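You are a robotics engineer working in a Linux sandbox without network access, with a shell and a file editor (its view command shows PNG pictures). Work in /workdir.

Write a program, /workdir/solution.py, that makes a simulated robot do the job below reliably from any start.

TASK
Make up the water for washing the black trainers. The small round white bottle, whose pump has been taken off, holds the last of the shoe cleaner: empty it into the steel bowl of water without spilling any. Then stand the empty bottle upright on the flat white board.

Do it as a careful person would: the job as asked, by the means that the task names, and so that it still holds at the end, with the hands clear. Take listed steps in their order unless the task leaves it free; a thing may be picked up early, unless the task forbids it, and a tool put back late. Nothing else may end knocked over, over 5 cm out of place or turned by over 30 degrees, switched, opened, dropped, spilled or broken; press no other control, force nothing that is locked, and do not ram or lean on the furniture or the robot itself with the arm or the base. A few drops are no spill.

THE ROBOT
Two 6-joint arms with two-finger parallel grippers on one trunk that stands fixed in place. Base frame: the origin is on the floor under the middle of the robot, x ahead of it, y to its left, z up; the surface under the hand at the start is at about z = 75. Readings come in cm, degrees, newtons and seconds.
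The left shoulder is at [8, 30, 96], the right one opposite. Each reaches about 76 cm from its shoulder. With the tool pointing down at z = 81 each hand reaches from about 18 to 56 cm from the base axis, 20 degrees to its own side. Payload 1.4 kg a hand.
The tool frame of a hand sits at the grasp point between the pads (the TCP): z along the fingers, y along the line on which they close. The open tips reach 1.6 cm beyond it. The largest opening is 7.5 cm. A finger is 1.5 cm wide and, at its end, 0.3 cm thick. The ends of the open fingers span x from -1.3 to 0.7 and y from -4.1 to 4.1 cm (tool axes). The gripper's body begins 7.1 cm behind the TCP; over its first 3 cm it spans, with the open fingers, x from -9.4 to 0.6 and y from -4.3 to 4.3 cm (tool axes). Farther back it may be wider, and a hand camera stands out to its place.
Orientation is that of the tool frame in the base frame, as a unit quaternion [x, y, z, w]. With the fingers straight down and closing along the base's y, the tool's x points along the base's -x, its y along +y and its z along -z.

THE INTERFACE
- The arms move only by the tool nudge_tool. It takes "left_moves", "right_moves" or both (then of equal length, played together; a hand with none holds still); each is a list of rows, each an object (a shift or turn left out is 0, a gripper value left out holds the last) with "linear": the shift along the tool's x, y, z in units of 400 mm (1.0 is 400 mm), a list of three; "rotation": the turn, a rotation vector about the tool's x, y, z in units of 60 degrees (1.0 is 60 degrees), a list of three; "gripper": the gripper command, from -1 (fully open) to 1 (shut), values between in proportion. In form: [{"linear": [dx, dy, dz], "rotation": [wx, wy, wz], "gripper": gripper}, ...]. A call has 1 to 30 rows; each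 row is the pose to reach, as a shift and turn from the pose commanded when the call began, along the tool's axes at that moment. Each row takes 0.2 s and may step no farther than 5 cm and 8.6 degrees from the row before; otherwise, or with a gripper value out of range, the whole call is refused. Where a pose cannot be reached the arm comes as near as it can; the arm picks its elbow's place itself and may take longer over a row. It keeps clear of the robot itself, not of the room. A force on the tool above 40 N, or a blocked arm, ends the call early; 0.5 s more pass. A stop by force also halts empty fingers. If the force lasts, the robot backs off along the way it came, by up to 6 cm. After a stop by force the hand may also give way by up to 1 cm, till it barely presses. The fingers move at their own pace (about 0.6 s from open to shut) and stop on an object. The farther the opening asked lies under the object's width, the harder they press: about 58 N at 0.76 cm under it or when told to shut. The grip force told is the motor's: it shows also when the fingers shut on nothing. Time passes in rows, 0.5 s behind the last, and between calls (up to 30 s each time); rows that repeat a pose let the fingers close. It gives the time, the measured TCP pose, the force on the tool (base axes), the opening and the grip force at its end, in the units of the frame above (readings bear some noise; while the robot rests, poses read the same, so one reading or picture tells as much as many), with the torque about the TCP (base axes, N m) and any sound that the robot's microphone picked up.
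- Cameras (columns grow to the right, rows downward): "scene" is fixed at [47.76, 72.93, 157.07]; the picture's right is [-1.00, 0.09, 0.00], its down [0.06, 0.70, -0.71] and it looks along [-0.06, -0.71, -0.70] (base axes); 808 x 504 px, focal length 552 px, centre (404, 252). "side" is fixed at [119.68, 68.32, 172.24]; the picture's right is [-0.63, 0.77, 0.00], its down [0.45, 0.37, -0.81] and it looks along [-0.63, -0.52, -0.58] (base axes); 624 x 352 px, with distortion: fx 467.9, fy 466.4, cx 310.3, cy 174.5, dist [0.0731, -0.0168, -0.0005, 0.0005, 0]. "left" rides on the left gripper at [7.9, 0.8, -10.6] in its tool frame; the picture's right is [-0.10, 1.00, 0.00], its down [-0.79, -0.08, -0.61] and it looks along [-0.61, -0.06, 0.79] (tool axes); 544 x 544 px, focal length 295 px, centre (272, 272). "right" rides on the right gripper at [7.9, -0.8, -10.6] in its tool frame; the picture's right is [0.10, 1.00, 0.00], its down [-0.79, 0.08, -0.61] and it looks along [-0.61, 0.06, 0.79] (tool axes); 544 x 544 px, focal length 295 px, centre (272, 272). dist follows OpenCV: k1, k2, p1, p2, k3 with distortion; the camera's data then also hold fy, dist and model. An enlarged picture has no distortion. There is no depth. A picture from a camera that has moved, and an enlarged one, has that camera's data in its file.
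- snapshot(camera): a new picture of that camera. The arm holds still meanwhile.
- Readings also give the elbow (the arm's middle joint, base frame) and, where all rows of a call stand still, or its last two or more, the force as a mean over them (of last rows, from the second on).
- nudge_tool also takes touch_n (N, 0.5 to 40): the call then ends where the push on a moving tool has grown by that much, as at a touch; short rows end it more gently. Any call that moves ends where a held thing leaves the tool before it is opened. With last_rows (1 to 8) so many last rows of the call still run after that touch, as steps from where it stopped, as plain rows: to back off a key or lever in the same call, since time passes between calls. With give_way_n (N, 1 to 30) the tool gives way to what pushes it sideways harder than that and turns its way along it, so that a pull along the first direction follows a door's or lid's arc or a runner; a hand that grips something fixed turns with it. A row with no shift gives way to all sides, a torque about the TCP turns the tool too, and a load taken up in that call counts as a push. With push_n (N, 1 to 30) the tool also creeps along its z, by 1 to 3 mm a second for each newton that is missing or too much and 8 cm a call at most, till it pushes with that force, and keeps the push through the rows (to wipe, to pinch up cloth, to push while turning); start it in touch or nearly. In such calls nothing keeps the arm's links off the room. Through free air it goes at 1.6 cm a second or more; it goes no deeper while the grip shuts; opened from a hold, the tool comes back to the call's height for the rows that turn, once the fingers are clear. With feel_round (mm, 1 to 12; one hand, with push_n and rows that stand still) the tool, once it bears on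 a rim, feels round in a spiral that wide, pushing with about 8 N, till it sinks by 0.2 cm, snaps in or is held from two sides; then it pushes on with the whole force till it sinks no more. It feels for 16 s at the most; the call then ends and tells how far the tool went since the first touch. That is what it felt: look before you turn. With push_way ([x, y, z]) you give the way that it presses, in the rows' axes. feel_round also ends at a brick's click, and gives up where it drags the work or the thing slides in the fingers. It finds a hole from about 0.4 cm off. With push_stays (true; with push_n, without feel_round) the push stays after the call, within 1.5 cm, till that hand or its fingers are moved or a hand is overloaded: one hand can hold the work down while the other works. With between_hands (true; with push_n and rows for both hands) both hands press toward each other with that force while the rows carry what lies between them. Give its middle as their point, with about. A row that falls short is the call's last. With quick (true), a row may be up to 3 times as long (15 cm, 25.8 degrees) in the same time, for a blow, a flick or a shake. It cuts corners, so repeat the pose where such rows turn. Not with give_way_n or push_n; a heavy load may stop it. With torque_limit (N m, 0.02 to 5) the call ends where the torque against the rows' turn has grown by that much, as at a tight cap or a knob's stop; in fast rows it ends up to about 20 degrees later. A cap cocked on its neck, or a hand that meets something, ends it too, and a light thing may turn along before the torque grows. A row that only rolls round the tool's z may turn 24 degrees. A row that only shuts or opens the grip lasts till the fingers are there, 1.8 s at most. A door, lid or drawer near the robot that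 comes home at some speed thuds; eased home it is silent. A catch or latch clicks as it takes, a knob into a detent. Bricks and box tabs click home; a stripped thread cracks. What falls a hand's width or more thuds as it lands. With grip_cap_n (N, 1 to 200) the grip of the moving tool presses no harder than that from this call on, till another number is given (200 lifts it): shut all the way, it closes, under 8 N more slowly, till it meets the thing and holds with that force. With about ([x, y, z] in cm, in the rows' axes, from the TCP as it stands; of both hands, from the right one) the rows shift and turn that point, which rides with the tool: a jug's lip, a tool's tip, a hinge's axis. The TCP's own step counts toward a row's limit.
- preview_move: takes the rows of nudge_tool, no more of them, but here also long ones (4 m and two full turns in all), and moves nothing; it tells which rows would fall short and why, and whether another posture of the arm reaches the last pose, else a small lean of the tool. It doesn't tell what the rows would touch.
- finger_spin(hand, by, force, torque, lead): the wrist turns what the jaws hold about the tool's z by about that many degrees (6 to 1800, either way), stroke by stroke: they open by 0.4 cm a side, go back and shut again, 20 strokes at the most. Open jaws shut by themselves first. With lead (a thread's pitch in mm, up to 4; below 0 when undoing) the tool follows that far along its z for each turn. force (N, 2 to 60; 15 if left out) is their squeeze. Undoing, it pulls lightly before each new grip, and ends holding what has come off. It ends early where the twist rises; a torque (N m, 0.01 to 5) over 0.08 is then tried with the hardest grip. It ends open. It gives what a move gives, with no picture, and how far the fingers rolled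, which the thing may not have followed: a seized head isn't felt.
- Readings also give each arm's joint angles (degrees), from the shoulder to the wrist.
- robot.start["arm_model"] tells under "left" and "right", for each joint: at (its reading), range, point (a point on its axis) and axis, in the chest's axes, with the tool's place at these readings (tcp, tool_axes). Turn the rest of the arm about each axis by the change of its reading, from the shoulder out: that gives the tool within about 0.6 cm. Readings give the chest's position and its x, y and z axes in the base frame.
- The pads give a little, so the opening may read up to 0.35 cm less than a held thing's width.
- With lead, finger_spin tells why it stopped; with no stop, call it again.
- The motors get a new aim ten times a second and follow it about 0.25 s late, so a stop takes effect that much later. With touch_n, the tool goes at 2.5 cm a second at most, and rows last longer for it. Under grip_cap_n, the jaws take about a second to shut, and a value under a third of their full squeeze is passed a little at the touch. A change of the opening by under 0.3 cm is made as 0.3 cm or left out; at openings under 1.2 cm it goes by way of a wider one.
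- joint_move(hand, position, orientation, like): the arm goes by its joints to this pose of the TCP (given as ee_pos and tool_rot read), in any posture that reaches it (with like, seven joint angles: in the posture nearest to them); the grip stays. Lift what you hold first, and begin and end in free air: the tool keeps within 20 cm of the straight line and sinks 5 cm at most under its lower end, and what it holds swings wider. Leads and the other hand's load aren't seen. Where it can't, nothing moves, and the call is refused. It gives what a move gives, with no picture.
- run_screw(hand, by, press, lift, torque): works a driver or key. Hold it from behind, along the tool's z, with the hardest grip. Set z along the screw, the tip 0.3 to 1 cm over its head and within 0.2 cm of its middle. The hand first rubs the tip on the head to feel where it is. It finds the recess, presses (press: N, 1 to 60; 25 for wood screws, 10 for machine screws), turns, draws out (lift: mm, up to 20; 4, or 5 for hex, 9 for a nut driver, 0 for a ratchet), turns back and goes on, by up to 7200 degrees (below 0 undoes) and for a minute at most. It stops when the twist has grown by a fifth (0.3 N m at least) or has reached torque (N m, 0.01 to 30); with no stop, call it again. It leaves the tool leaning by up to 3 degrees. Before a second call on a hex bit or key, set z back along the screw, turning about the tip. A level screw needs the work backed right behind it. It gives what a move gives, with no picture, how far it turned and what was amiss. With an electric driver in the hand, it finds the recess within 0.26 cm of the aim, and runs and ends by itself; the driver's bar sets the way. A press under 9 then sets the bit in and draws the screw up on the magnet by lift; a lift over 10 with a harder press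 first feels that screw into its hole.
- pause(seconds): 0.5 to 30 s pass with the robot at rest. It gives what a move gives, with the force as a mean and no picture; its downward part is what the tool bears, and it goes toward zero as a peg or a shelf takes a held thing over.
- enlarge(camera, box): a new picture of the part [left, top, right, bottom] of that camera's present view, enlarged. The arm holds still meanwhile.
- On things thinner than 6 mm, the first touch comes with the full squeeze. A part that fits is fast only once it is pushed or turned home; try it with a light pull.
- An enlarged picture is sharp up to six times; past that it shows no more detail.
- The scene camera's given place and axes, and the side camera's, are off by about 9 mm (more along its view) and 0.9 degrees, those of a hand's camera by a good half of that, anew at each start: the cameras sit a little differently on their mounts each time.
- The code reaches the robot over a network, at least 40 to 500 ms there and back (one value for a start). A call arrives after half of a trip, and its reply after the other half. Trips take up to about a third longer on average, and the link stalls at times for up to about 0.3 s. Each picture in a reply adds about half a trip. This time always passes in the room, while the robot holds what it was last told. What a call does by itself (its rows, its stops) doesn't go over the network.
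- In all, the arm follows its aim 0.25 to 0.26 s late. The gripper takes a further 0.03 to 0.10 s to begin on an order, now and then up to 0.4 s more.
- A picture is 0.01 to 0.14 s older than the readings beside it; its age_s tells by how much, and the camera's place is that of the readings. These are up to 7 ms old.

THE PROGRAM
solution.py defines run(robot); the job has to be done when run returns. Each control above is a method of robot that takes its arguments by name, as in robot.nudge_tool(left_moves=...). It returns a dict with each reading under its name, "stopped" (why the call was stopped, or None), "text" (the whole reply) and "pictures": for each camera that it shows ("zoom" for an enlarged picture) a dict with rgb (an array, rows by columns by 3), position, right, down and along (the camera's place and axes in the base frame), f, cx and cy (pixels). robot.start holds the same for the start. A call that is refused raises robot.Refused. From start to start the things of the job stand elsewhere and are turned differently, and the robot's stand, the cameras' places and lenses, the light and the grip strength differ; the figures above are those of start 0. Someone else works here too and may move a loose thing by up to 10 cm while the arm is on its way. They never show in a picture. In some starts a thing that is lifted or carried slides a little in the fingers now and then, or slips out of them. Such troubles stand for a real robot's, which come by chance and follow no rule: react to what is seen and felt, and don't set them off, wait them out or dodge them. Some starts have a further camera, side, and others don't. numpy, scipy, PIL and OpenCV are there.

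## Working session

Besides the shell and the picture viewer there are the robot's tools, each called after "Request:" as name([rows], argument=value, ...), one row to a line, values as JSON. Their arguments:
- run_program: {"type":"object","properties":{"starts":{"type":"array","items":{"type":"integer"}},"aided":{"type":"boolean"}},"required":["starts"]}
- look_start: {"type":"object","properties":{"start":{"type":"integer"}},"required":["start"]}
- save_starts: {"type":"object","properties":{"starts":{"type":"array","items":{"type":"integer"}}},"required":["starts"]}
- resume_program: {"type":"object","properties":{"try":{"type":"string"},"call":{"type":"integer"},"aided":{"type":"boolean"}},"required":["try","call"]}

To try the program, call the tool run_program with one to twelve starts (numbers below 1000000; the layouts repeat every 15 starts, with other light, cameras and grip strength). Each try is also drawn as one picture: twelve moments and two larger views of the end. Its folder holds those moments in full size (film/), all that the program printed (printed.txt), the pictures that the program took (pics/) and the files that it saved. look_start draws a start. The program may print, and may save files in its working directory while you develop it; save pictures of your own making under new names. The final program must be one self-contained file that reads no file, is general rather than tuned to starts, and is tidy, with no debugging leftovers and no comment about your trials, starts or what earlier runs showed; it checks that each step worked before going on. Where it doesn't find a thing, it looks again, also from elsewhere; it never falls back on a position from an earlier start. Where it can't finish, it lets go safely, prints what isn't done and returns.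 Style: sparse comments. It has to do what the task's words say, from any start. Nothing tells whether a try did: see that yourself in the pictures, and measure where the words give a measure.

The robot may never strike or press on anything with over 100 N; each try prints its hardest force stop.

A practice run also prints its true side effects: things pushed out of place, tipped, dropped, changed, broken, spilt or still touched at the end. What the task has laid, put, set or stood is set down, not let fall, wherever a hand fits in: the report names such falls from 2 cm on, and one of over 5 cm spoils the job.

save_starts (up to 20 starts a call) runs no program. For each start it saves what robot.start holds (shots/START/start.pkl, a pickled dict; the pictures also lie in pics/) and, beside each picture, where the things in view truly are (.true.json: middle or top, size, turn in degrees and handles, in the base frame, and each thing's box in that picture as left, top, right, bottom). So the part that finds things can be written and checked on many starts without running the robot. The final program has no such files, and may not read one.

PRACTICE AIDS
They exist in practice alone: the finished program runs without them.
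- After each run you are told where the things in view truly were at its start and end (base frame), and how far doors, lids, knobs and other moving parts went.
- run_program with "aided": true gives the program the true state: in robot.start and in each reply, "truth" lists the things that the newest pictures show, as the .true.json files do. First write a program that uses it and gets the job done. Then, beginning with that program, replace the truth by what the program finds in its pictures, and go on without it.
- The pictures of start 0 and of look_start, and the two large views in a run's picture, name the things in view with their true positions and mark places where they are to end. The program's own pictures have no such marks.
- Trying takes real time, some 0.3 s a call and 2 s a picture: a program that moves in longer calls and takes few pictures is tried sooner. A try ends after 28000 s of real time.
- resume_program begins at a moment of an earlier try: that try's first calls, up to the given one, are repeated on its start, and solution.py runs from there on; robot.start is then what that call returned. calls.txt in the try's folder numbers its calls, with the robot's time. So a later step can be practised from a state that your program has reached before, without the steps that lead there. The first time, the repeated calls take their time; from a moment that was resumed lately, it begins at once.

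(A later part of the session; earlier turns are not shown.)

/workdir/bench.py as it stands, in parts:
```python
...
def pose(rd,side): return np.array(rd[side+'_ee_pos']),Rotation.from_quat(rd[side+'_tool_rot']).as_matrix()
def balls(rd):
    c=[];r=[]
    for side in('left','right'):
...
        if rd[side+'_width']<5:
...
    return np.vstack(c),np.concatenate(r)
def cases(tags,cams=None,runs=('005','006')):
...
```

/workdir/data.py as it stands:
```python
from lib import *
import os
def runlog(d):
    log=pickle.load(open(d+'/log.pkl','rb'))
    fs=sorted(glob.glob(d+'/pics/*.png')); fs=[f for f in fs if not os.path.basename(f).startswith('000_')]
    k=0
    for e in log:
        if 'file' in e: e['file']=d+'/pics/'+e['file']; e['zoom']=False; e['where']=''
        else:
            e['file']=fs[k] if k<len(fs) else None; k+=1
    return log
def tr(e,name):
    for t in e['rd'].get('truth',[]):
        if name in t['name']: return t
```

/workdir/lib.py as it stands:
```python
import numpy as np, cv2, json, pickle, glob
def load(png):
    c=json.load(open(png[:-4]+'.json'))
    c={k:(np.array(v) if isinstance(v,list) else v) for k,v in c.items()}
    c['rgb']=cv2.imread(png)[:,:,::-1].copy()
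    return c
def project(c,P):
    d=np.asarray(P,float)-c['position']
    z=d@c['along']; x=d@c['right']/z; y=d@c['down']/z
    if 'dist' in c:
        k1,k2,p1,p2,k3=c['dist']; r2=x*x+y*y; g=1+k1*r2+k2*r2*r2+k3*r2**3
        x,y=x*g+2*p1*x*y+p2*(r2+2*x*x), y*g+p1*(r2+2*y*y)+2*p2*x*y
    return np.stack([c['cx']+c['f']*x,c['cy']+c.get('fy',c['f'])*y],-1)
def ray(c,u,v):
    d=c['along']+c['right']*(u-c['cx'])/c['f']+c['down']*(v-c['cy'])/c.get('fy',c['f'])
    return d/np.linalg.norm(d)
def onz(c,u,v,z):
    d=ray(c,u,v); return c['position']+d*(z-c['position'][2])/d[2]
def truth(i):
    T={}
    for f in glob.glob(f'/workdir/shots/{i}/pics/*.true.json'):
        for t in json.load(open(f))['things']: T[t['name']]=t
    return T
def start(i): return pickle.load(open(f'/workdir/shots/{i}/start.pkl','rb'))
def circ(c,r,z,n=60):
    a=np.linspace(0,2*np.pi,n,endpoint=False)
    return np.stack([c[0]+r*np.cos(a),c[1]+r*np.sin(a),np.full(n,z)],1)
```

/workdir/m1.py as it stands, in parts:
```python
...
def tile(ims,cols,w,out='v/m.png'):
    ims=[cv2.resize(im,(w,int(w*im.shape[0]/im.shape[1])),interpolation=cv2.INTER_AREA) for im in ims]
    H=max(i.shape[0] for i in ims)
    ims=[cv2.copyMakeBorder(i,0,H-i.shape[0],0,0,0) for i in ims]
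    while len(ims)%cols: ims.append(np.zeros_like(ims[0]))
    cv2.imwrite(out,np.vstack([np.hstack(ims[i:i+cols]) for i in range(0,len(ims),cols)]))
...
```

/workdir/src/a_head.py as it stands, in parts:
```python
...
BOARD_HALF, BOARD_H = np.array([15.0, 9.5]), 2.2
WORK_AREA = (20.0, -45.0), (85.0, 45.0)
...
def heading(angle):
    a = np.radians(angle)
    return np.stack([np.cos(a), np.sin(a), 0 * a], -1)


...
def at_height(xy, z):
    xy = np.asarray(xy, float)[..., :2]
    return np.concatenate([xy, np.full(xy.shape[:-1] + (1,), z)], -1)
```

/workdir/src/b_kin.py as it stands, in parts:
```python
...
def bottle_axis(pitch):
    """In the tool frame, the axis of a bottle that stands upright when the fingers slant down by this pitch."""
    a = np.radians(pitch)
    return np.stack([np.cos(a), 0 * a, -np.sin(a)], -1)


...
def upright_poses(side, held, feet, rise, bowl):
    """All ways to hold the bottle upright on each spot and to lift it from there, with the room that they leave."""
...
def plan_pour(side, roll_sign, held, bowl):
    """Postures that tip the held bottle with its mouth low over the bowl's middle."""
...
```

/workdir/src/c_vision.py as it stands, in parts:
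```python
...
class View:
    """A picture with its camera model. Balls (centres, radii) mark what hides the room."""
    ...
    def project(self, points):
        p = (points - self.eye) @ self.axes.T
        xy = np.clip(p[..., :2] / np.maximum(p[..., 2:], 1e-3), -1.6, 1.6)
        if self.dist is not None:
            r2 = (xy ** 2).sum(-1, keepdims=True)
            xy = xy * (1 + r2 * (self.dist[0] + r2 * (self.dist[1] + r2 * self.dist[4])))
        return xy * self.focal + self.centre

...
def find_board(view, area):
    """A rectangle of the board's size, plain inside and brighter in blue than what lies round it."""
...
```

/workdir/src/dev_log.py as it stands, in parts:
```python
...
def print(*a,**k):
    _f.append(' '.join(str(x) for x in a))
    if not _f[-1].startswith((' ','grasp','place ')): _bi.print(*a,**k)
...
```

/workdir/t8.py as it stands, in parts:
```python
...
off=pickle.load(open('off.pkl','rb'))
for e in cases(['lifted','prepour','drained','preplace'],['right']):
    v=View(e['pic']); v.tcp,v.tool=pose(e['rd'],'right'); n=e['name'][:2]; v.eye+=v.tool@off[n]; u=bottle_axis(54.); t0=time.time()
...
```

```bash
cd /workdir && cat bench.py tr.sh m1.py mm.py; ls runs; sh tr.sh runs/007_start14 220 | tail -60
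```

```text
from data import *
from m1 import tile, rundirs
import time
def code(*parts):
    g={}
    exec(compile(''.join(open(f'/workdir/src/{p}.py').read() for p in parts),'sol','exec'),g); return g
G=code('a_head','b_kin','c_vision'); globals().update({k:v for k,v in G.items() if not k.startswith('__')})
np.set_printoptions(suppress=True,precision=2,linewidth=200)
def pose(rd,side): return np.array(rd[side+'_ee_pos']),Rotation.from_quat(rd[side+'_tool_rot']).as_matrix()
def balls(rd):
    c=[];r=[]
    for side in('left','right'):
        t,a=pose(rd,side); b=forward(side,inverse(side,t,a))[2]; c.append(b); r.append(BALL_RADII+0.5)
        if rd[side+'_width']<5:
            u=grip_axes(0.).T@UP; c.append(bottle_balls(t,a,(u*4.55,u))); r.append(np.full(4,2.5))
    return np.vstack(c),np.concatenate(r)
def cases(tags,cams=None,runs=('005','006')):
    for d in rundirs(*runs):
        log=runlog(d); T={}
        for e in log:
            for t in e['rd'].get('truth',[]): T[t['name'].split()[-1]]=t
            cam=e['cam']+('Z' if e['zoom'] else '')
            if e['tag'] in tags and (cams is None or cam in cams):
                e['T']=dict(T); e['name']=f"{d.split('start')[1]:>2} {e['tag']} {cam}"; e['pic']=load(e['file']); e['dir']=d
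                yield e
def shots(ids,cams=('scene','side')):
    for i in ids:
        s=start(i); T={k.split()[-1]:v for k,v in truth(i).items()}
        for c in cams:
            if c in s['pictures']: yield dict(name=f'{i:>2} shot {c}',pic=s['pictures'][c],rd=s,T=T,cam=c)
sed -E "s/ F=\[[^]]*\]//; s/\{'camera': //; s/, 'box'[^}]*\}//; s/np.float(32|64)//g; s/array//g; s/Match//; s/score=//; s/point=//; s/ +/ /g" "$1/trace.txt" | cut -c1-${2:-150}
from data import *
import sys
def tile(ims,cols,w,out='v/m.png'):
    ims=[cv2.resize(im,(w,int(w*im.shape[0]/im.shape[1])),interpolation=cv2.INTER_AREA) for im in ims]
    H=max(i.shape[0] for i in ims)
    ims=[cv2.copyMakeBorder(i,0,H-i.shape[0],0,0,0) for i in ims]
    while len(ims)%cols: ims.append(np.zeros_like(ims[0]))
    cv2.imwrite(out,np.vstack([np.hstack(ims[i:i+cols]) for i in range(0,len(ims),cols)]))
def rundirs(*pre):
    return sorted([d for p in pre for d in glob.glob(f'runs/{p}*')],key=lambda d:int(d.split('start')[1]))
if __name__=='__main__':
    tag,cam,zoom,cols,w=sys.argv[1],sys.argv[2],int(sys.argv[3]),int(sys.argv[4]),int(sys.argv[5])
    ims=[]
    for d in rundirs(*(sys.argv[6:] or ['005','006'])):
        for e in runlog(d):
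            if e['tag']==tag and e['cam']==cam and e['zoom']==bool(zoom):
                im=cv2.imread(e['file']); cv2.putText(im,d.split('start')[1],(5,30),0,1,(0,255,255),2); ims.append(im)
    tile(ims,cols,w)
import sys,glob,cv2,numpy as np,os
# usage: mm.py run pattern cols width [first last]
run,pat,cols,w=sys.argv[1],sys.argv[2],int(sys.argv[3]),int(sys.argv[4])
fs=sorted(f for p in pat.split(',') for f in glob.glob(f'runs/{run}*/pics/*{p}*.png'))
if len(sys.argv)>5: fs=[f for f in fs if int(sys.argv[5])<=int(os.path.basename(f)[:3])<=int(sys.argv[6])]
ims=[]
for f in fs:
    im=cv2.imread(f); im=cv2.resize(im,(w,int(w*im.shape[0]/im.shape[1])),interpolation=cv2.INTER_AREA)
    cv2.putText(im,os.path.basename(f)[:3],(3,18),0,.6,(0,255,255),2); ims.append(im)
H=max(i.shape[0] for i in ims)
ims=[cv2.copyMakeBorder(i,0,H-i.shape[0],0,0,0) for i in ims]
while len(ims)%cols: ims.append(np.zeros_like(ims[0]))
cv2.imwrite('v/m.png',np.vstack([np.hstack(ims[i:i+cols]) for i in range(0,len(ims),cols)]))
002_start2
003_start5
004_start5
005_start4
005_start5
005_start9
006_start0
006_start1
006_start10
006_start11
006_start12
006_start13
006_start14
006_start2
006_start3
006_start6
006_start7
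006_start8
007_start14
007_start19
 locate standing_bottles ((2.361164029907048), ([ 40.25, -13.16, 75. ]), yaw=0.0) [(1.16, 5.4), (1.2, 2.7)]
 #8 t=20.9 r pick_up>travel n=19 p=[34.81, -37.58, 103.17] w=7.51 g=0.1 B=[39.5, -11.9, 81.2] tilt 0 
 #9 t=25.3 r pick_up>travel n=19 p=[39.44, -9.71, 97.26] w=7.51 g=0.0 B=[39.5, -11.9, 81.2] tilt 0 
 #10 pic 'right'} start pick_up>sight_bottle>look B=[39.5, -11.9, 81.2] tilt 0
 sight ((0.8089410144274878), ([ 39.77, -12.56, 87.35]), yaw=0.0)
 #11 t=26.8 r pick_up>travel n=3 p=[39.78, -12.29, 92.17] w=7.51 g=0.0 B=[39.5, -11.9, 81.2] tilt 0 
 #12 t=28.2 r pick_up>settle>line n=4 p=[39.88, -12.52, 90.09] w=7.51 g=0.0 B=[39.5, -11.9, 81.2] tilt 0 
 #13 t=29.0 r pick_up>settle>line n=1 p=[39.83, -12.69, 89.36] w=7.51 g=0.1 B=[39.5, -11.9, 81.2] tilt 0 
 #14 pic 'right'} start pick_up>sight_bottle>look B=[39.5, -11.9, 81.2] tilt 0
 sight ((0.8527107141212246), ([ 40.01, -12.2 , 87.35]), yaw=0.0)
 #15 t=30.1 r pick_up>settle>line n=1 p=[39.95, -12.37, 89.09] w=7.51 g=0.0 B=[39.5, -11.9, 81.2] tilt 0 
 #16 pic 'right'} start pick_up>sight_bottle>look B=[39.5, -11.9, 81.2] tilt 0
 sight ((0.8873331280218772), ([ 40.01, -11.96, 87.35]), yaw=0.0)
 #17 t=31.2 r pick_up>settle>line n=1 p=[40.13, -12.03, 89.42] w=7.51 g=0.1 B=[39.5, -11.9, 81.2] tilt 0 
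 #18 pic 'right'} start pick_up>sight_bottle>look B=[39.5, -11.9, 81.2] tilt 0
 sight ((0.851594295170856), ([ 40.01, -11.96, 87.35]), yaw=0.0)
 #19 t=33.6 r pick_up>settle>line n=8 p=[40.28, -11.71, 83.13] w=7.51 g=0.0 B=[39.5, -11.9, 81.2] tilt 0 
 #20 t=34.5 r pick_up>settle>line n=1 p=[39.83, -12.04, 82.63] w=7.51 g=0.0 B=[39.5, -11.9, 81.2] tilt 0 
 #21 pic 'right'} start pick_up>sight_bottle>look B=[39.5, -11.9, 81.2] tilt 0
 sight ((0.9647355229610004), ([ 40.25, -11.48, 87.35]), yaw=0.0)
 #22 t=38.1 r pick_up>squeeze n=1 p=[39.73, -12.06, 82.53] w=3.88 g=8.3 B=[39.1, -12.1, 81.2] tilt 2 
 #23 t=39.9 r pick_up>squeeze n=3 p=[39.76, -12.09, 82.54] w=3.47 g=9.7 B=[39.2, -12.1, 81.2] tilt 3 
 #24 t=41.1 r pick_up>squeeze n=3 p=[39.76, -12.09, 82.54] w=3.47 g=10.5 B=[39.2, -12.1, 81.2] tilt 3 
 #25 t=43.9 r pick_up>rise n=11 p=[39.78, -12.28, 94.43] w=3.47 g=10.4 B=[39.1, -12.0, 93.0] tilt 1 
 #26 pic 'right'} start pick_up>look B=[39.1, -12.0, 93.0] tilt 1
 inspect 0.82 (([ 2.78, 0.03, -4.07]), ([ 0.59, 0. , -0.81])) [0.18 0.19]
 #27 t=50.0 r pour>travel n=25 p=[70.74, 4.96, 94.49] w=3.47 g=10.1 B=[69.9, 5.7, 94.5] tilt 57 
 #28 pic 'scene' start pour>fixed_views B=[69.9, 5.7, 94.5] tilt 57
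 #29 pic 'side' start pour>fixed_views B=[69.9, 5.7, 94.5] tilt 57
 #30 pic 'right'} start pour>look B=[69.9, 5.7, 94.5] tilt 57
 locate find_bowl ((1.124530389877953), ([69.53, 0.11, 84.6 ]), yaw=0.0) [(0.15, 2.5), (0.34, 4.5), (0.44, 1.9), (0.19, 1.6)]
 #31 t=56.5 r pour n=25 p=[73.14, 6.06, 92.66] w=3.47 g=10.3 B=[72.2, 6.8, 93.4] tilt 100 
 #32 t=61.9 r pour n=24 p=[72.41, 2.75, 101.66] w=3.47 g=10.0 B=[71.2, 3.0, 103.3] tilt 145 
 #33 t=66.5 r pour>wait n=0 p=[72.38, 2.76, 101.64] w=3.47 g=9.9 B=[71.2, 3.0, 103.3] tilt 145 
 #34 t=72.1 r pour n=25 p=[70.93, 4.94, 91.19] w=3.47 g=9.4 B=[70.3, 6.0, 90.8] tilt 56 
 #35 t=76.0 r stand_on_board>travel n=15 p=[42.91, 13.7, 94.29] w=3.47 g=9.7 B=[42.4, 14.0, 91.7] tilt 7 
 #36 pic 'right'} start stand_on_board>look B=[42.4, 14.0, 91.7] tilt 7
 inspect 0.78 (([ 1.85, 0.06, -3.11]), ([ 0.52, 0. , -0.85])) [0.06 0.09]
 #37 pic 'scene' start stand_on_board>fixed_views B=[42.4, 14.0, 91.7] tilt 7
 #38 pic 'side' start stand_on_board>fixed_views B=[42.4, 14.0, 91.7] tilt 7
 locate find_board ((1.7384883), ([44.64, 22.57, 77.2 ]), yaw=(90.0)) [(0.15, 2.5), (0.83, 4.0), (0.35, 2.7), (0.42, 2.3)]
 #39 t=83.2 r stand_on_board>set_down>line n=9 p=[42.48, 13.61, 88.11] w=3.47 g=10.2 B=[41.7, 13.9, 85.6] tilt 3 
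 #40 t=84.2 r stand_on_board>set_down>touch_down n=2 p=[42.55, 13.52, 87.5] w=3.47 g=10.4 B=[41.8, 13.8, 85.0] tilt 3 
 #41 t=85.3 r stand_on_board>set_down>touch_down n=2 p=[42.52, 13.5, 87.12] w=3.47 g=10.3 B=[41.8, 13.7, 84.6] tilt 3 
 #42 t=86.3 r stand_on_board>set_down>touch_down n=2 p=[42.52, 13.51, 86.61] w=3.47 g=10.1 B=[41.8, 13.7, 84.1] tilt 3 
 #43 t=87.3 r stand_on_board>set_down>touch_down n=2 p=[42.49, 13.46, 85.98] w=3.47 g=9.8 B=[41.7, 13.7, 83.4] tilt 2 
 #44 t=88.4 r stand_on_board>set_down>touch_down n=2 p=[42.53, 13.63, 85.97] w=3.47 g=9.7 B=[41.8, 13.8, 83.4] tilt 3 
 #45 t=89.5 r stand_on_board>set_down>touch_down n=2 p=[42.65, 13.6, 85.95] w=3.47 g=9.9 B=[41.9, 13.8, 83.4] tilt 3 
 #46 t=90.5 r stand_on_board>set_down>touch_down n=2 p=[42.84, 13.59, 85.9] w=3.47 g=10.0 B=[42.1, 13.8, 83.4] tilt 3 
 #47 t=91.7 r stand_on_board>set_down>release n=2 p=[42.64, 13.51, 84.82] w=7.48 g=0.0 B=[42.2, 14.1, 83.4] tilt 0 
 #48 t=94.9 r stand_on_board>set_down>rise n=13 p=[41.88, 11.89, 91.56] w=7.48 g=0.0 B=[42.0, 13.5, 83.4] tilt 0 
 #49 t=96.8 r survey>park>rise n=6 p=[41.87, 11.86, 92.5] w=7.48 g=0.0 B=[42.0, 13.5, 83.4] tilt 0 
 #50 t=102.4 r survey>park>travel n=25 p=[45.17, -35.74, 105.54] w=7.48 g=0.1 B=[42.0, 13.5, 83.4] tilt 0 
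 #51 t=107.8 r survey>park>travel n=24 p=[17.8, -46.94, 105.03] w=7.48 g=0.0 B=[42.0, 13.5, 83.4] tilt 0 
 #52 pic 'scene' start survey>fixed_views B=[42.0, 13.5, 83.4] tilt 0
 #53 pic 'side' start survey>fixed_views B=[42.0, 13.5, 83.4] tilt 0
 locate find_bowl ((1.2189542892529484), ([69.67, -0.01, 84.6 ]), yaw=0.0) [(0.54, 4.5), (0.68, 1.9)]
 locate find_board ((0.61510634), ([44.66, 20.2 , 77.2 ]), yaw=(90.0)) [(0.55, 4.0), (0.07, 2.7)]
 locate standing_bottles ((2.3324326363968777), ([42.77, 11.9 , 77.2 ]), yaw=0.0) [(1.14, 4.4), (1.2, 2.6)]
Done: the cleaner is in the bowl and the bottle stands on the board.
```

```bash
cd /workdir && sed -i 's/u=grip_axes(0.).T@UP/u=bottle_axis(54.)/' bench.py && cat data.py | head -40 && cat > lay.py <<'E'
from bench import *
ax=bottle_axis(54.); held=(4.55*ax,ax)
for i in range(15):
    T={k.split()[-1]:v for k,v in truth(i).items()}
    if i==0:
        for k,v in truth(i).items(): print(k,v)
    b=np.array(T['bottle']['centre']); w=np.array(T['bowl']['centre']); d=np.array(T['board']['centre']); yaw=T['board']['yaw'] if 'yaw' in T['board'] else T['board']['turn']
    s=f"{i:2} bottle {b[:2]} bowl {w[:2]} board {d[:2]} {yaw} "
    for side in('right','left'):
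        room=upright_poses(side,held,at_height(b,75)[None],10,w)[3].max()
        local=np.mgrid[-11:11.1:1.375,-5.5:5.6:1.1].reshape(2,-1).T
        feet=at_height(d,77.2)+local@heading(np.array([yaw,yaw+90.]))
        r=upright_poses(side,held,feet,8,w)[3].max(1); m=(BOARD_HALF-np.abs(local)).min(1)
        s+=f"| {side[0]} grasp {room:.1f} pour {[plan_pour(side,k,held,w)[1] for k in(1,-1)]} margin {m[r>1].max() if (r>1).any() else 0:.1f} "
    print(s.replace('np.',''))
E
python lay.py
```

```text
from lib import *
import os
def runlog(d):
    log=pickle.load(open(d+'/log.pkl','rb'))
    fs=sorted(glob.glob(d+'/pics/*.png')); fs=[f for f in fs if not os.path.basename(f).startswith('000_')]
    k=0
    for e in log:
        if 'file' in e: e['file']=d+'/pics/'+e['file']; e['zoom']=False; e['where']=''
        else:
            e['file']=fs[k] if k<len(fs) else None; k+=1
    return log
def tr(e,name):
    for t in e['rd'].get('truth',[]):
        if name in t['name']: return t
foam cleaner bottle {'name': 'foam cleaner bottle', 'centre': [31.7, -21.3, 81.2], 'size': [4.9, 4.9, 12.4], 'yaw': 50.0, 'tilt': 0, 'foot_top_z': [75.0, 87.3]}
steel bowl {'name': 'steel bowl', 'centre': [63.7, -4.4, 79.8], 'size': [22.6, 22.3, 9.6], 'yaw': 90.0, 'tilt': 0, 'foot_top_z': [75.0, 84.6], 'box': [0, 332, 111, 471]}
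white shelf board {'name': 'white shelf board', 'centre': [34.9, 25.9, 76.1], 'size': [30.0, 19.0, 2.2], 'yaw': -171.0, 'tilt': 0, 'foot_top_z': [75.0, 77.2], 'box': [0, 0, 365, 291]}
pump collar {'name': 'pump collar', 'centre': [43.1, -38.0, 78.4], 'size': [4.4, 4.4, 13.2], 'yaw': 142.0, 'tilt': 103, 'foot_top_z': [74.2, 82.6]}
foam cleaner pump {'name': 'foam cleaner pump', 'centre': [51.2, -36.8, 76.3], 'handles': [[52.2, -36.1, 76.2]], 'moves': 'slides', 'axis': [-0.95, -0.2, 0.23], 'now': -0.0, 'shut_open': [0.0, 1.3]}
stiff nylon shoe brush {'name': 'stiff nylon shoe brush', 'centre': [62.5, -30.8, 76.8], 'size': [3.1, 9.2, 3.6], 'yaw': 99.0, 'tilt': 0, 'foot_top_z': [75.0, 78.6]}
horsehair shoe brush {'name': 'horsehair shoe brush', 'centre': [62.1, -37.6, 77.2], 'size': [4.1, 9.8, 4.4], 'yaw': 99.0, 'tilt': 0, 'foot_top_z': [75.0, 79.4]}
narrow detail brush {'name': 'narrow detail brush', 'centre': [63.2, -22.7, 75.5], 'size': [1.6, 17.2, 1.0], 'yaw': 107.0, 'tilt': 0, 'foot_top_z': [75.0, 76.0]}
laptop lid {'name': 'laptop lid', 'centre': [67.8, 36.8, 86.6], 'handles': [[64.1, 37.8, 96.7]], 'moves': 'turns', 'axis': [-0.27, -0.96, 0.0], 'pivot': [71.9, 35.7, 76.6], 'now': 111.0, 'shut_open': [0.0, 111.0], 'box': [222, 374, 544, 544]}
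red sole brush {'name': 'red sole brush', 'centre': [62.6, 10.9, 77.0], 'size': [3.7, 19.2, 4.0], 'yaw': 78.0, 'tilt': 0, 'foot_top_z': [75.0, 79.0], 'box': [113, 302, 139, 327]}
tongue of the black left trainer {'name': 'tongue of the black left trainer', 'centre': [64.8, -48.1, 83.8], 'handles': [[69.3, -47.5, 86.8]], 'moves': 'turns', 'axis': [0.14, -0.99, 0.0], 'pivot': [59.8, -48.8, 81.4], 'now': -0.0, 'shut_open': [0.0, 50.0]}
black left trainer {'name': 'black left trainer', 'centre': [64.6, -47.9, 81.1], 'size': [11.2, 30.5, 12.2], 'yaw': 98.0, 'tilt': 0, 'foot_top_z': [75.0, 87.2]}
laptop esc key {'name': 'laptop esc key', 'centre': [71.9, 22.0, 76.5], 'handles': [[71.9, 22.0, 76.6]], 'moves': 'slides', 'axis': [0.0, 0.0, -1.0], 'now': -0.0, 'shut_open': [0.0, 0.2]}
laptop f one key {'name': 'laptop f one key', 'centre': [72.4, 23.8, 76.5], 'handles': [[72.4, 23.8, 76.6]], 'moves': 'slides', 'axis': [0.0, 0.0, -1.0], 'now': -0.0, 'shut_open': [0.0, 0.2]}
laptop f two key {'name': 'laptop f two key', 'centre': [72.9, 25.6, 76.5], 'handles': [[72.9, 25.6, 76.6]], 'moves': 'slides', 'axis': [0.0, 0.0, -1.0], 'now': -0.0, 'shut_open': [0.0, 0.2]}
laptop f three key {'name': 'laptop f three key', 'centre': [73.4, 27.4, 76.5], 'handles': [[73.4, 27.4, 76.6]], 'moves': 'slides', 'axis': [0.0, 0.0, -1.0], 'now': -0.0, 'shut_open': [0.0, 0.2]}
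 0 bottle [ 31.7 -21.3] bowl [63.7 -4.4] board [34.9 25.9] -171.0 | r grasp 3.0 pour [True_, True_] margin 7.3 | l grasp 2.0 pour [True_, True_] margin 9.5 
 1 bottle [ 44.7 -31.1] bowl [68.7 -4.4] board [39.4  3.1] 68.0 | r grasp 3.0 pour [True_, True_] margin 9.5 | l grasp -1.5 pour [True_, True_] margin 9.5 
 2 bottle [ 35.4 -28.6] bowl [68.7 -4.4] board [44.8  9. ] -87.0 | r grasp 3.0 pour [True_, True_] margin 9.5 | l grasp -1.5 pour [True_, True_] margin 9.5 
 3 bottle [ 39.6 -20.2] bowl [68.7 -4.4] board [39.2  5.5] -2.0 | r grasp 3.0 pour [True_, True_] margin 9.5 | l grasp -0.9 pour [True_, True_] margin 9.5 
 4 bottle [ 28.7 -10.2] bowl [63.7  0.6] board [32.7 13.3] 179.0 | r grasp 3.0 pour [True_, True_] margin 9.5 | l grasp 3.0 pour [True_, True_] margin 9.5 
 5 bottle [ 48.1 -26.7] bowl [68.7 -4.4] board [38.3  4.7] 70.0 | r grasp 3.0 pour [True_, True_] margin 9.5 | l grasp -1.5 pour [True_, True_] margin 9.5 
 6 bottle [ 47.8 -19.2] bowl [68.7 -9.4] board [40.3  3.5] -103.0 | r grasp 3.0 pour [True_, True_] margin 9.5 | l grasp -1.5 pour [True_, True_] margin 9.5 
 7 bottle [ 40.  -22.2] bowl [68.7 -4.4] board [39.3 15. ] 72.0 | r grasp 3.0 pour [True_, True_] margin 9.5 | l grasp -1.5 pour [True_, True_] margin 9.5 
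 8 bottle [ 49.4 -21.4] bowl [73.7 -4.4] board [48.2  7.1] 91.0 | r grasp 3.0 pour [True_, True_] margin 9.5 | l grasp -1.5 pour [True_, True_] margin 9.5 
 9 bottle [ 53.  -17.1] bowl [68.7  0.6] board [38.4 29.6] -79.0 | r grasp 3.0 pour [True_, True_] margin 5.4 | l grasp -1.5 pour [True_, True_] margin 9.5 
10 bottle [ 49.5 -29.2] bowl [68.7 -4.4] board [37.1 10. ] 101.0 | r grasp 3.0 pour [True_, True_] margin 9.5 | l grasp -1.5 pour [True_, True_] margin 9.5 
11 bottle [ 54.6 -25.1] bowl [73.7 -9.4] board [49.3 11.8] 80.0 | r grasp 3.0 pour [True_, True_] margin 9.5 | l grasp -1.5 pour [True_, True_] margin 9.5 
12 bottle [ 32.5 -19.6] bowl [68.7 -4.4] board [41.1 23.9] -103.0 | r grasp 3.0 pour [True_, True_] margin 8.1 | l grasp 2.5 pour [True_, True_] margin 9.5 
13 bottle [ 47.7 -28.2] bowl [68.7 -4.4] board [38.1  9.7] -78.0 | r grasp 3.0 pour [True_, True_] margin 9.5 | l grasp -1.5 pour [True_, True_] margin 9.5 
14 bottle [ 39.5 -11.9] bowl [68.7  0.6] board [44.5 24.8] 91.0 | r grasp 3.0 pour [True_, True_] margin 5.4 | l grasp 3.0 pour [True_, True_] margin 9.5 
```

```bash
cd /workdir && cat > b_hb.py <<'E'
from bench import *
def margin(c,yaw,p):
    l=(p-c)@heading(np.array([yaw,yaw+90.])).T; return l[:2]
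ims=[]
for e in cases(('preplace','low'),('right',)):
    rd=e['rd']; t,a=pose(rd,'right'); T=e['T']
    v=View(e['pic'],balls(rd)); v.skew=0.06
    ms=find_board(v,WORK_AREA); m=max(ms,key=lambda m:m.score)
    ax=bottle_axis(54.); foot=t+a@(-7.8*ax)
    B=np.array(T['bottle']['centre']); c=np.array(T['board']['centre']); yaw=T['board']['yaw']
    dy=(m.yaw-yaw+90)%180-90
    print(e['name'],f"score {m.score:.2f} err",(m.point-c)[:2],f'dyaw {dy:.0f} est',margin(m.point,yaw+dy,foot),'true',margin(c,yaw,B), 'foot err',(foot-B)[:2])
    if e['tag']=='preplace':
        im=cv2.imread(e['file']); 
        for cc,yy,col in((m.point,m.yaw,(0,0,255)),(at_height(c,77.2),yaw,(0,255,0))):
            k=cc+(np.array([[1,1],[1,-1],[-1,-1],[-1,1],[1,1]])*BOARD_HALF)@heading(np.array([yy,yy+90.]))
            k=np.vstack([np.linspace(k[i],k[i+1],20) for i in range(4)])
            cv2.polylines(im,[v.project(k).astype(np.int32)],False,col,1)
        cv2.putText(im,e['name'],(5,25),0,.8,(0,255,255),2); ims.append(im)
tile(ims,5,380)
E
python b_hb.py
```

```text
 0 preplace right score 0.27 err [-0.5 -1.7] dyaw -3 est [-19.39  11.25] true [-12.81  20.76] foot err [4.06 7.64]
 0 low right score 0.08 err [34.7 17.9] dyaw -30 est [ 6.02 33.01] true [-12.63  20.63] foot err [1.56 7.64]
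 1 preplace right score 0.40 err [-0.6 -1.3] dyaw 1 est [ 2.1  -0.44] true [0.78 0.21] foot err [ 0.46 -0.3 ]
 1 low right score 0.37 err [-0.6 -1.3] dyaw 1 est [ 1.15 -0.23] true [0.07 0.35] foot err [ 0.33 -0.51]
 2 preplace right score 0.36 err [-0.   0.4] dyaw -3 est [0.22 0.3 ] true [-0.19  0.11] foot err [ 0.2  -0.02]
 2 low right score 0.28 err [-0.   0.4] dyaw -3 est [0.42 0.2 ] true [0. 0.] foot err [ 0.2  -0.02]
 3 preplace right score 0.06 err [ 39.2 -10.1] dyaw -19 est [-39.94  -4.2 ] true [ 0.4  -0.09] foot err [0.01 0.4 ]
 3 low right score 0.09 err [-2.   2.7] dyaw -1 est [ 2.36 -2.49] true [ 0.21 -0.39] foot err [0.02 0.49]
 4 preplace right score 0.29 err [0.5 2.1] dyaw 1 est [0.2  1.57] true [-0.81  0.59] foot err [-0.5   1.13]
 4 low right score 0.27 err [0.1 2.1] dyaw 1 est [0.44 1.38] true [-0.31  0.49] foot err [-0.64  1.22]
 5 preplace right score 0.32 err [-0.7  0.3] dyaw -4 est [ 0.44 -1.15] true [ 0.04 -0.41] foot err [0.13 0.34]
 5 low right score 0.33 err [-0.3 -0.1] dyaw -1 est [0.91 0.01] true [0.25 0.2 ] foot err [0.12 0.46]
 6 preplace right score 0.36 err [ 0.5 -0.1] dyaw -2 est [-0.31 -0.25] true [-0.58  0.28] foot err [-0.06 -0.23]
 6 low right score 0.36 err [ 0.9 -0.5] dyaw -2 est [-0.19 -0.88] true [-0.24  0.15] foot err [-0.1  -0.29]
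 7 preplace right score 0.20 err [-0.5  2.8] dyaw 0 est [-2.19 -1.58] true [-1.17 -0.59] foot err [0.13 1.53]
 7 low right score 0.18 err [-0.5  2.8] dyaw 0 est [-2.51 -1.45] true [-1.3  -0.53] foot err [0.01 1.37]
 8 preplace right score 0.41 err [ 0.2 -0.1] dyaw 2 est [0.29 0.  ] true [-0.09  0.4 ] foot err [0.58 0.29]
 8 low right score 0.36 err [ 0.6 -0.1] dyaw 2 est [0.28 0.26] true [0.01 0.3 ] foot err [0.62 0.17]
 9 preplace right score 0.51 err [-0.8  3. ] dyaw 1 est [13.12 -3.64] true [10.75 -3.41] foot err [-0.33  0.61]
 9 low right score -0.05 err [ 12.  -25.4] dyaw -35 est [ -8.26 -18.76] true [10.45 -3.36] foot err [-0.48  0.68]
10 preplace right score 0.33 err [-0.3  1.4] dyaw -5 est [-1.21 -0.38] true [-0.17 -0.37] foot err [-0.19  0.34]
10 low right score 0.25 err [-0.3  1. ] dyaw -2 est [-1.08 -0.22] true [-0.35 -0.24] foot err [-0.22  0.27]
11 preplace right score 0.35 err [-0.1  2. ] dyaw 1 est [-4.93  1.69] true [-4.15  2.21] foot err [0.36 1.09]
11 low right score 0.25 err [-0.5  2.4] dyaw 1 est [-5.13  1.41] true [-3.95  2.25] foot err [0.2  1.05]
12 preplace right score 0.51 err [-0.7  0.3] dyaw -5 est [ 7.71 -2.2 ] true [ 6.81 -3.25] foot err [-0.47 -0.45]
12 low right score 0.30 err [-0.3 -0.1] dyaw -2 est [ 7.32 -3.17] true [ 6.9  -3.23] foot err [-0.55 -0.35]
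13 preplace right score 0.35 err [ 1.1 -3.9] dyaw 3 est [-4.08  0.17] true [-1.36 -0.63] foot err [ 1.11 -1.12]
13 low right score 0.32 err [ 1.1 -3.5] dyaw 3 est [-3.72  0.11] true [-1.56 -0.59] foot err [ 1.14 -1.28]
14 preplace right score 0.29 err [ 0.3 -1.4] dyaw 2 est [-7.4   5.29] true [-9.02  4.86] foot err [0.1  0.03]
14 low right score 0.16 err [ 0.3 -0.6] dyaw 2 est [-8.22  5.32] true [-9.02  4.86] foot err [0.12 0.02]
```

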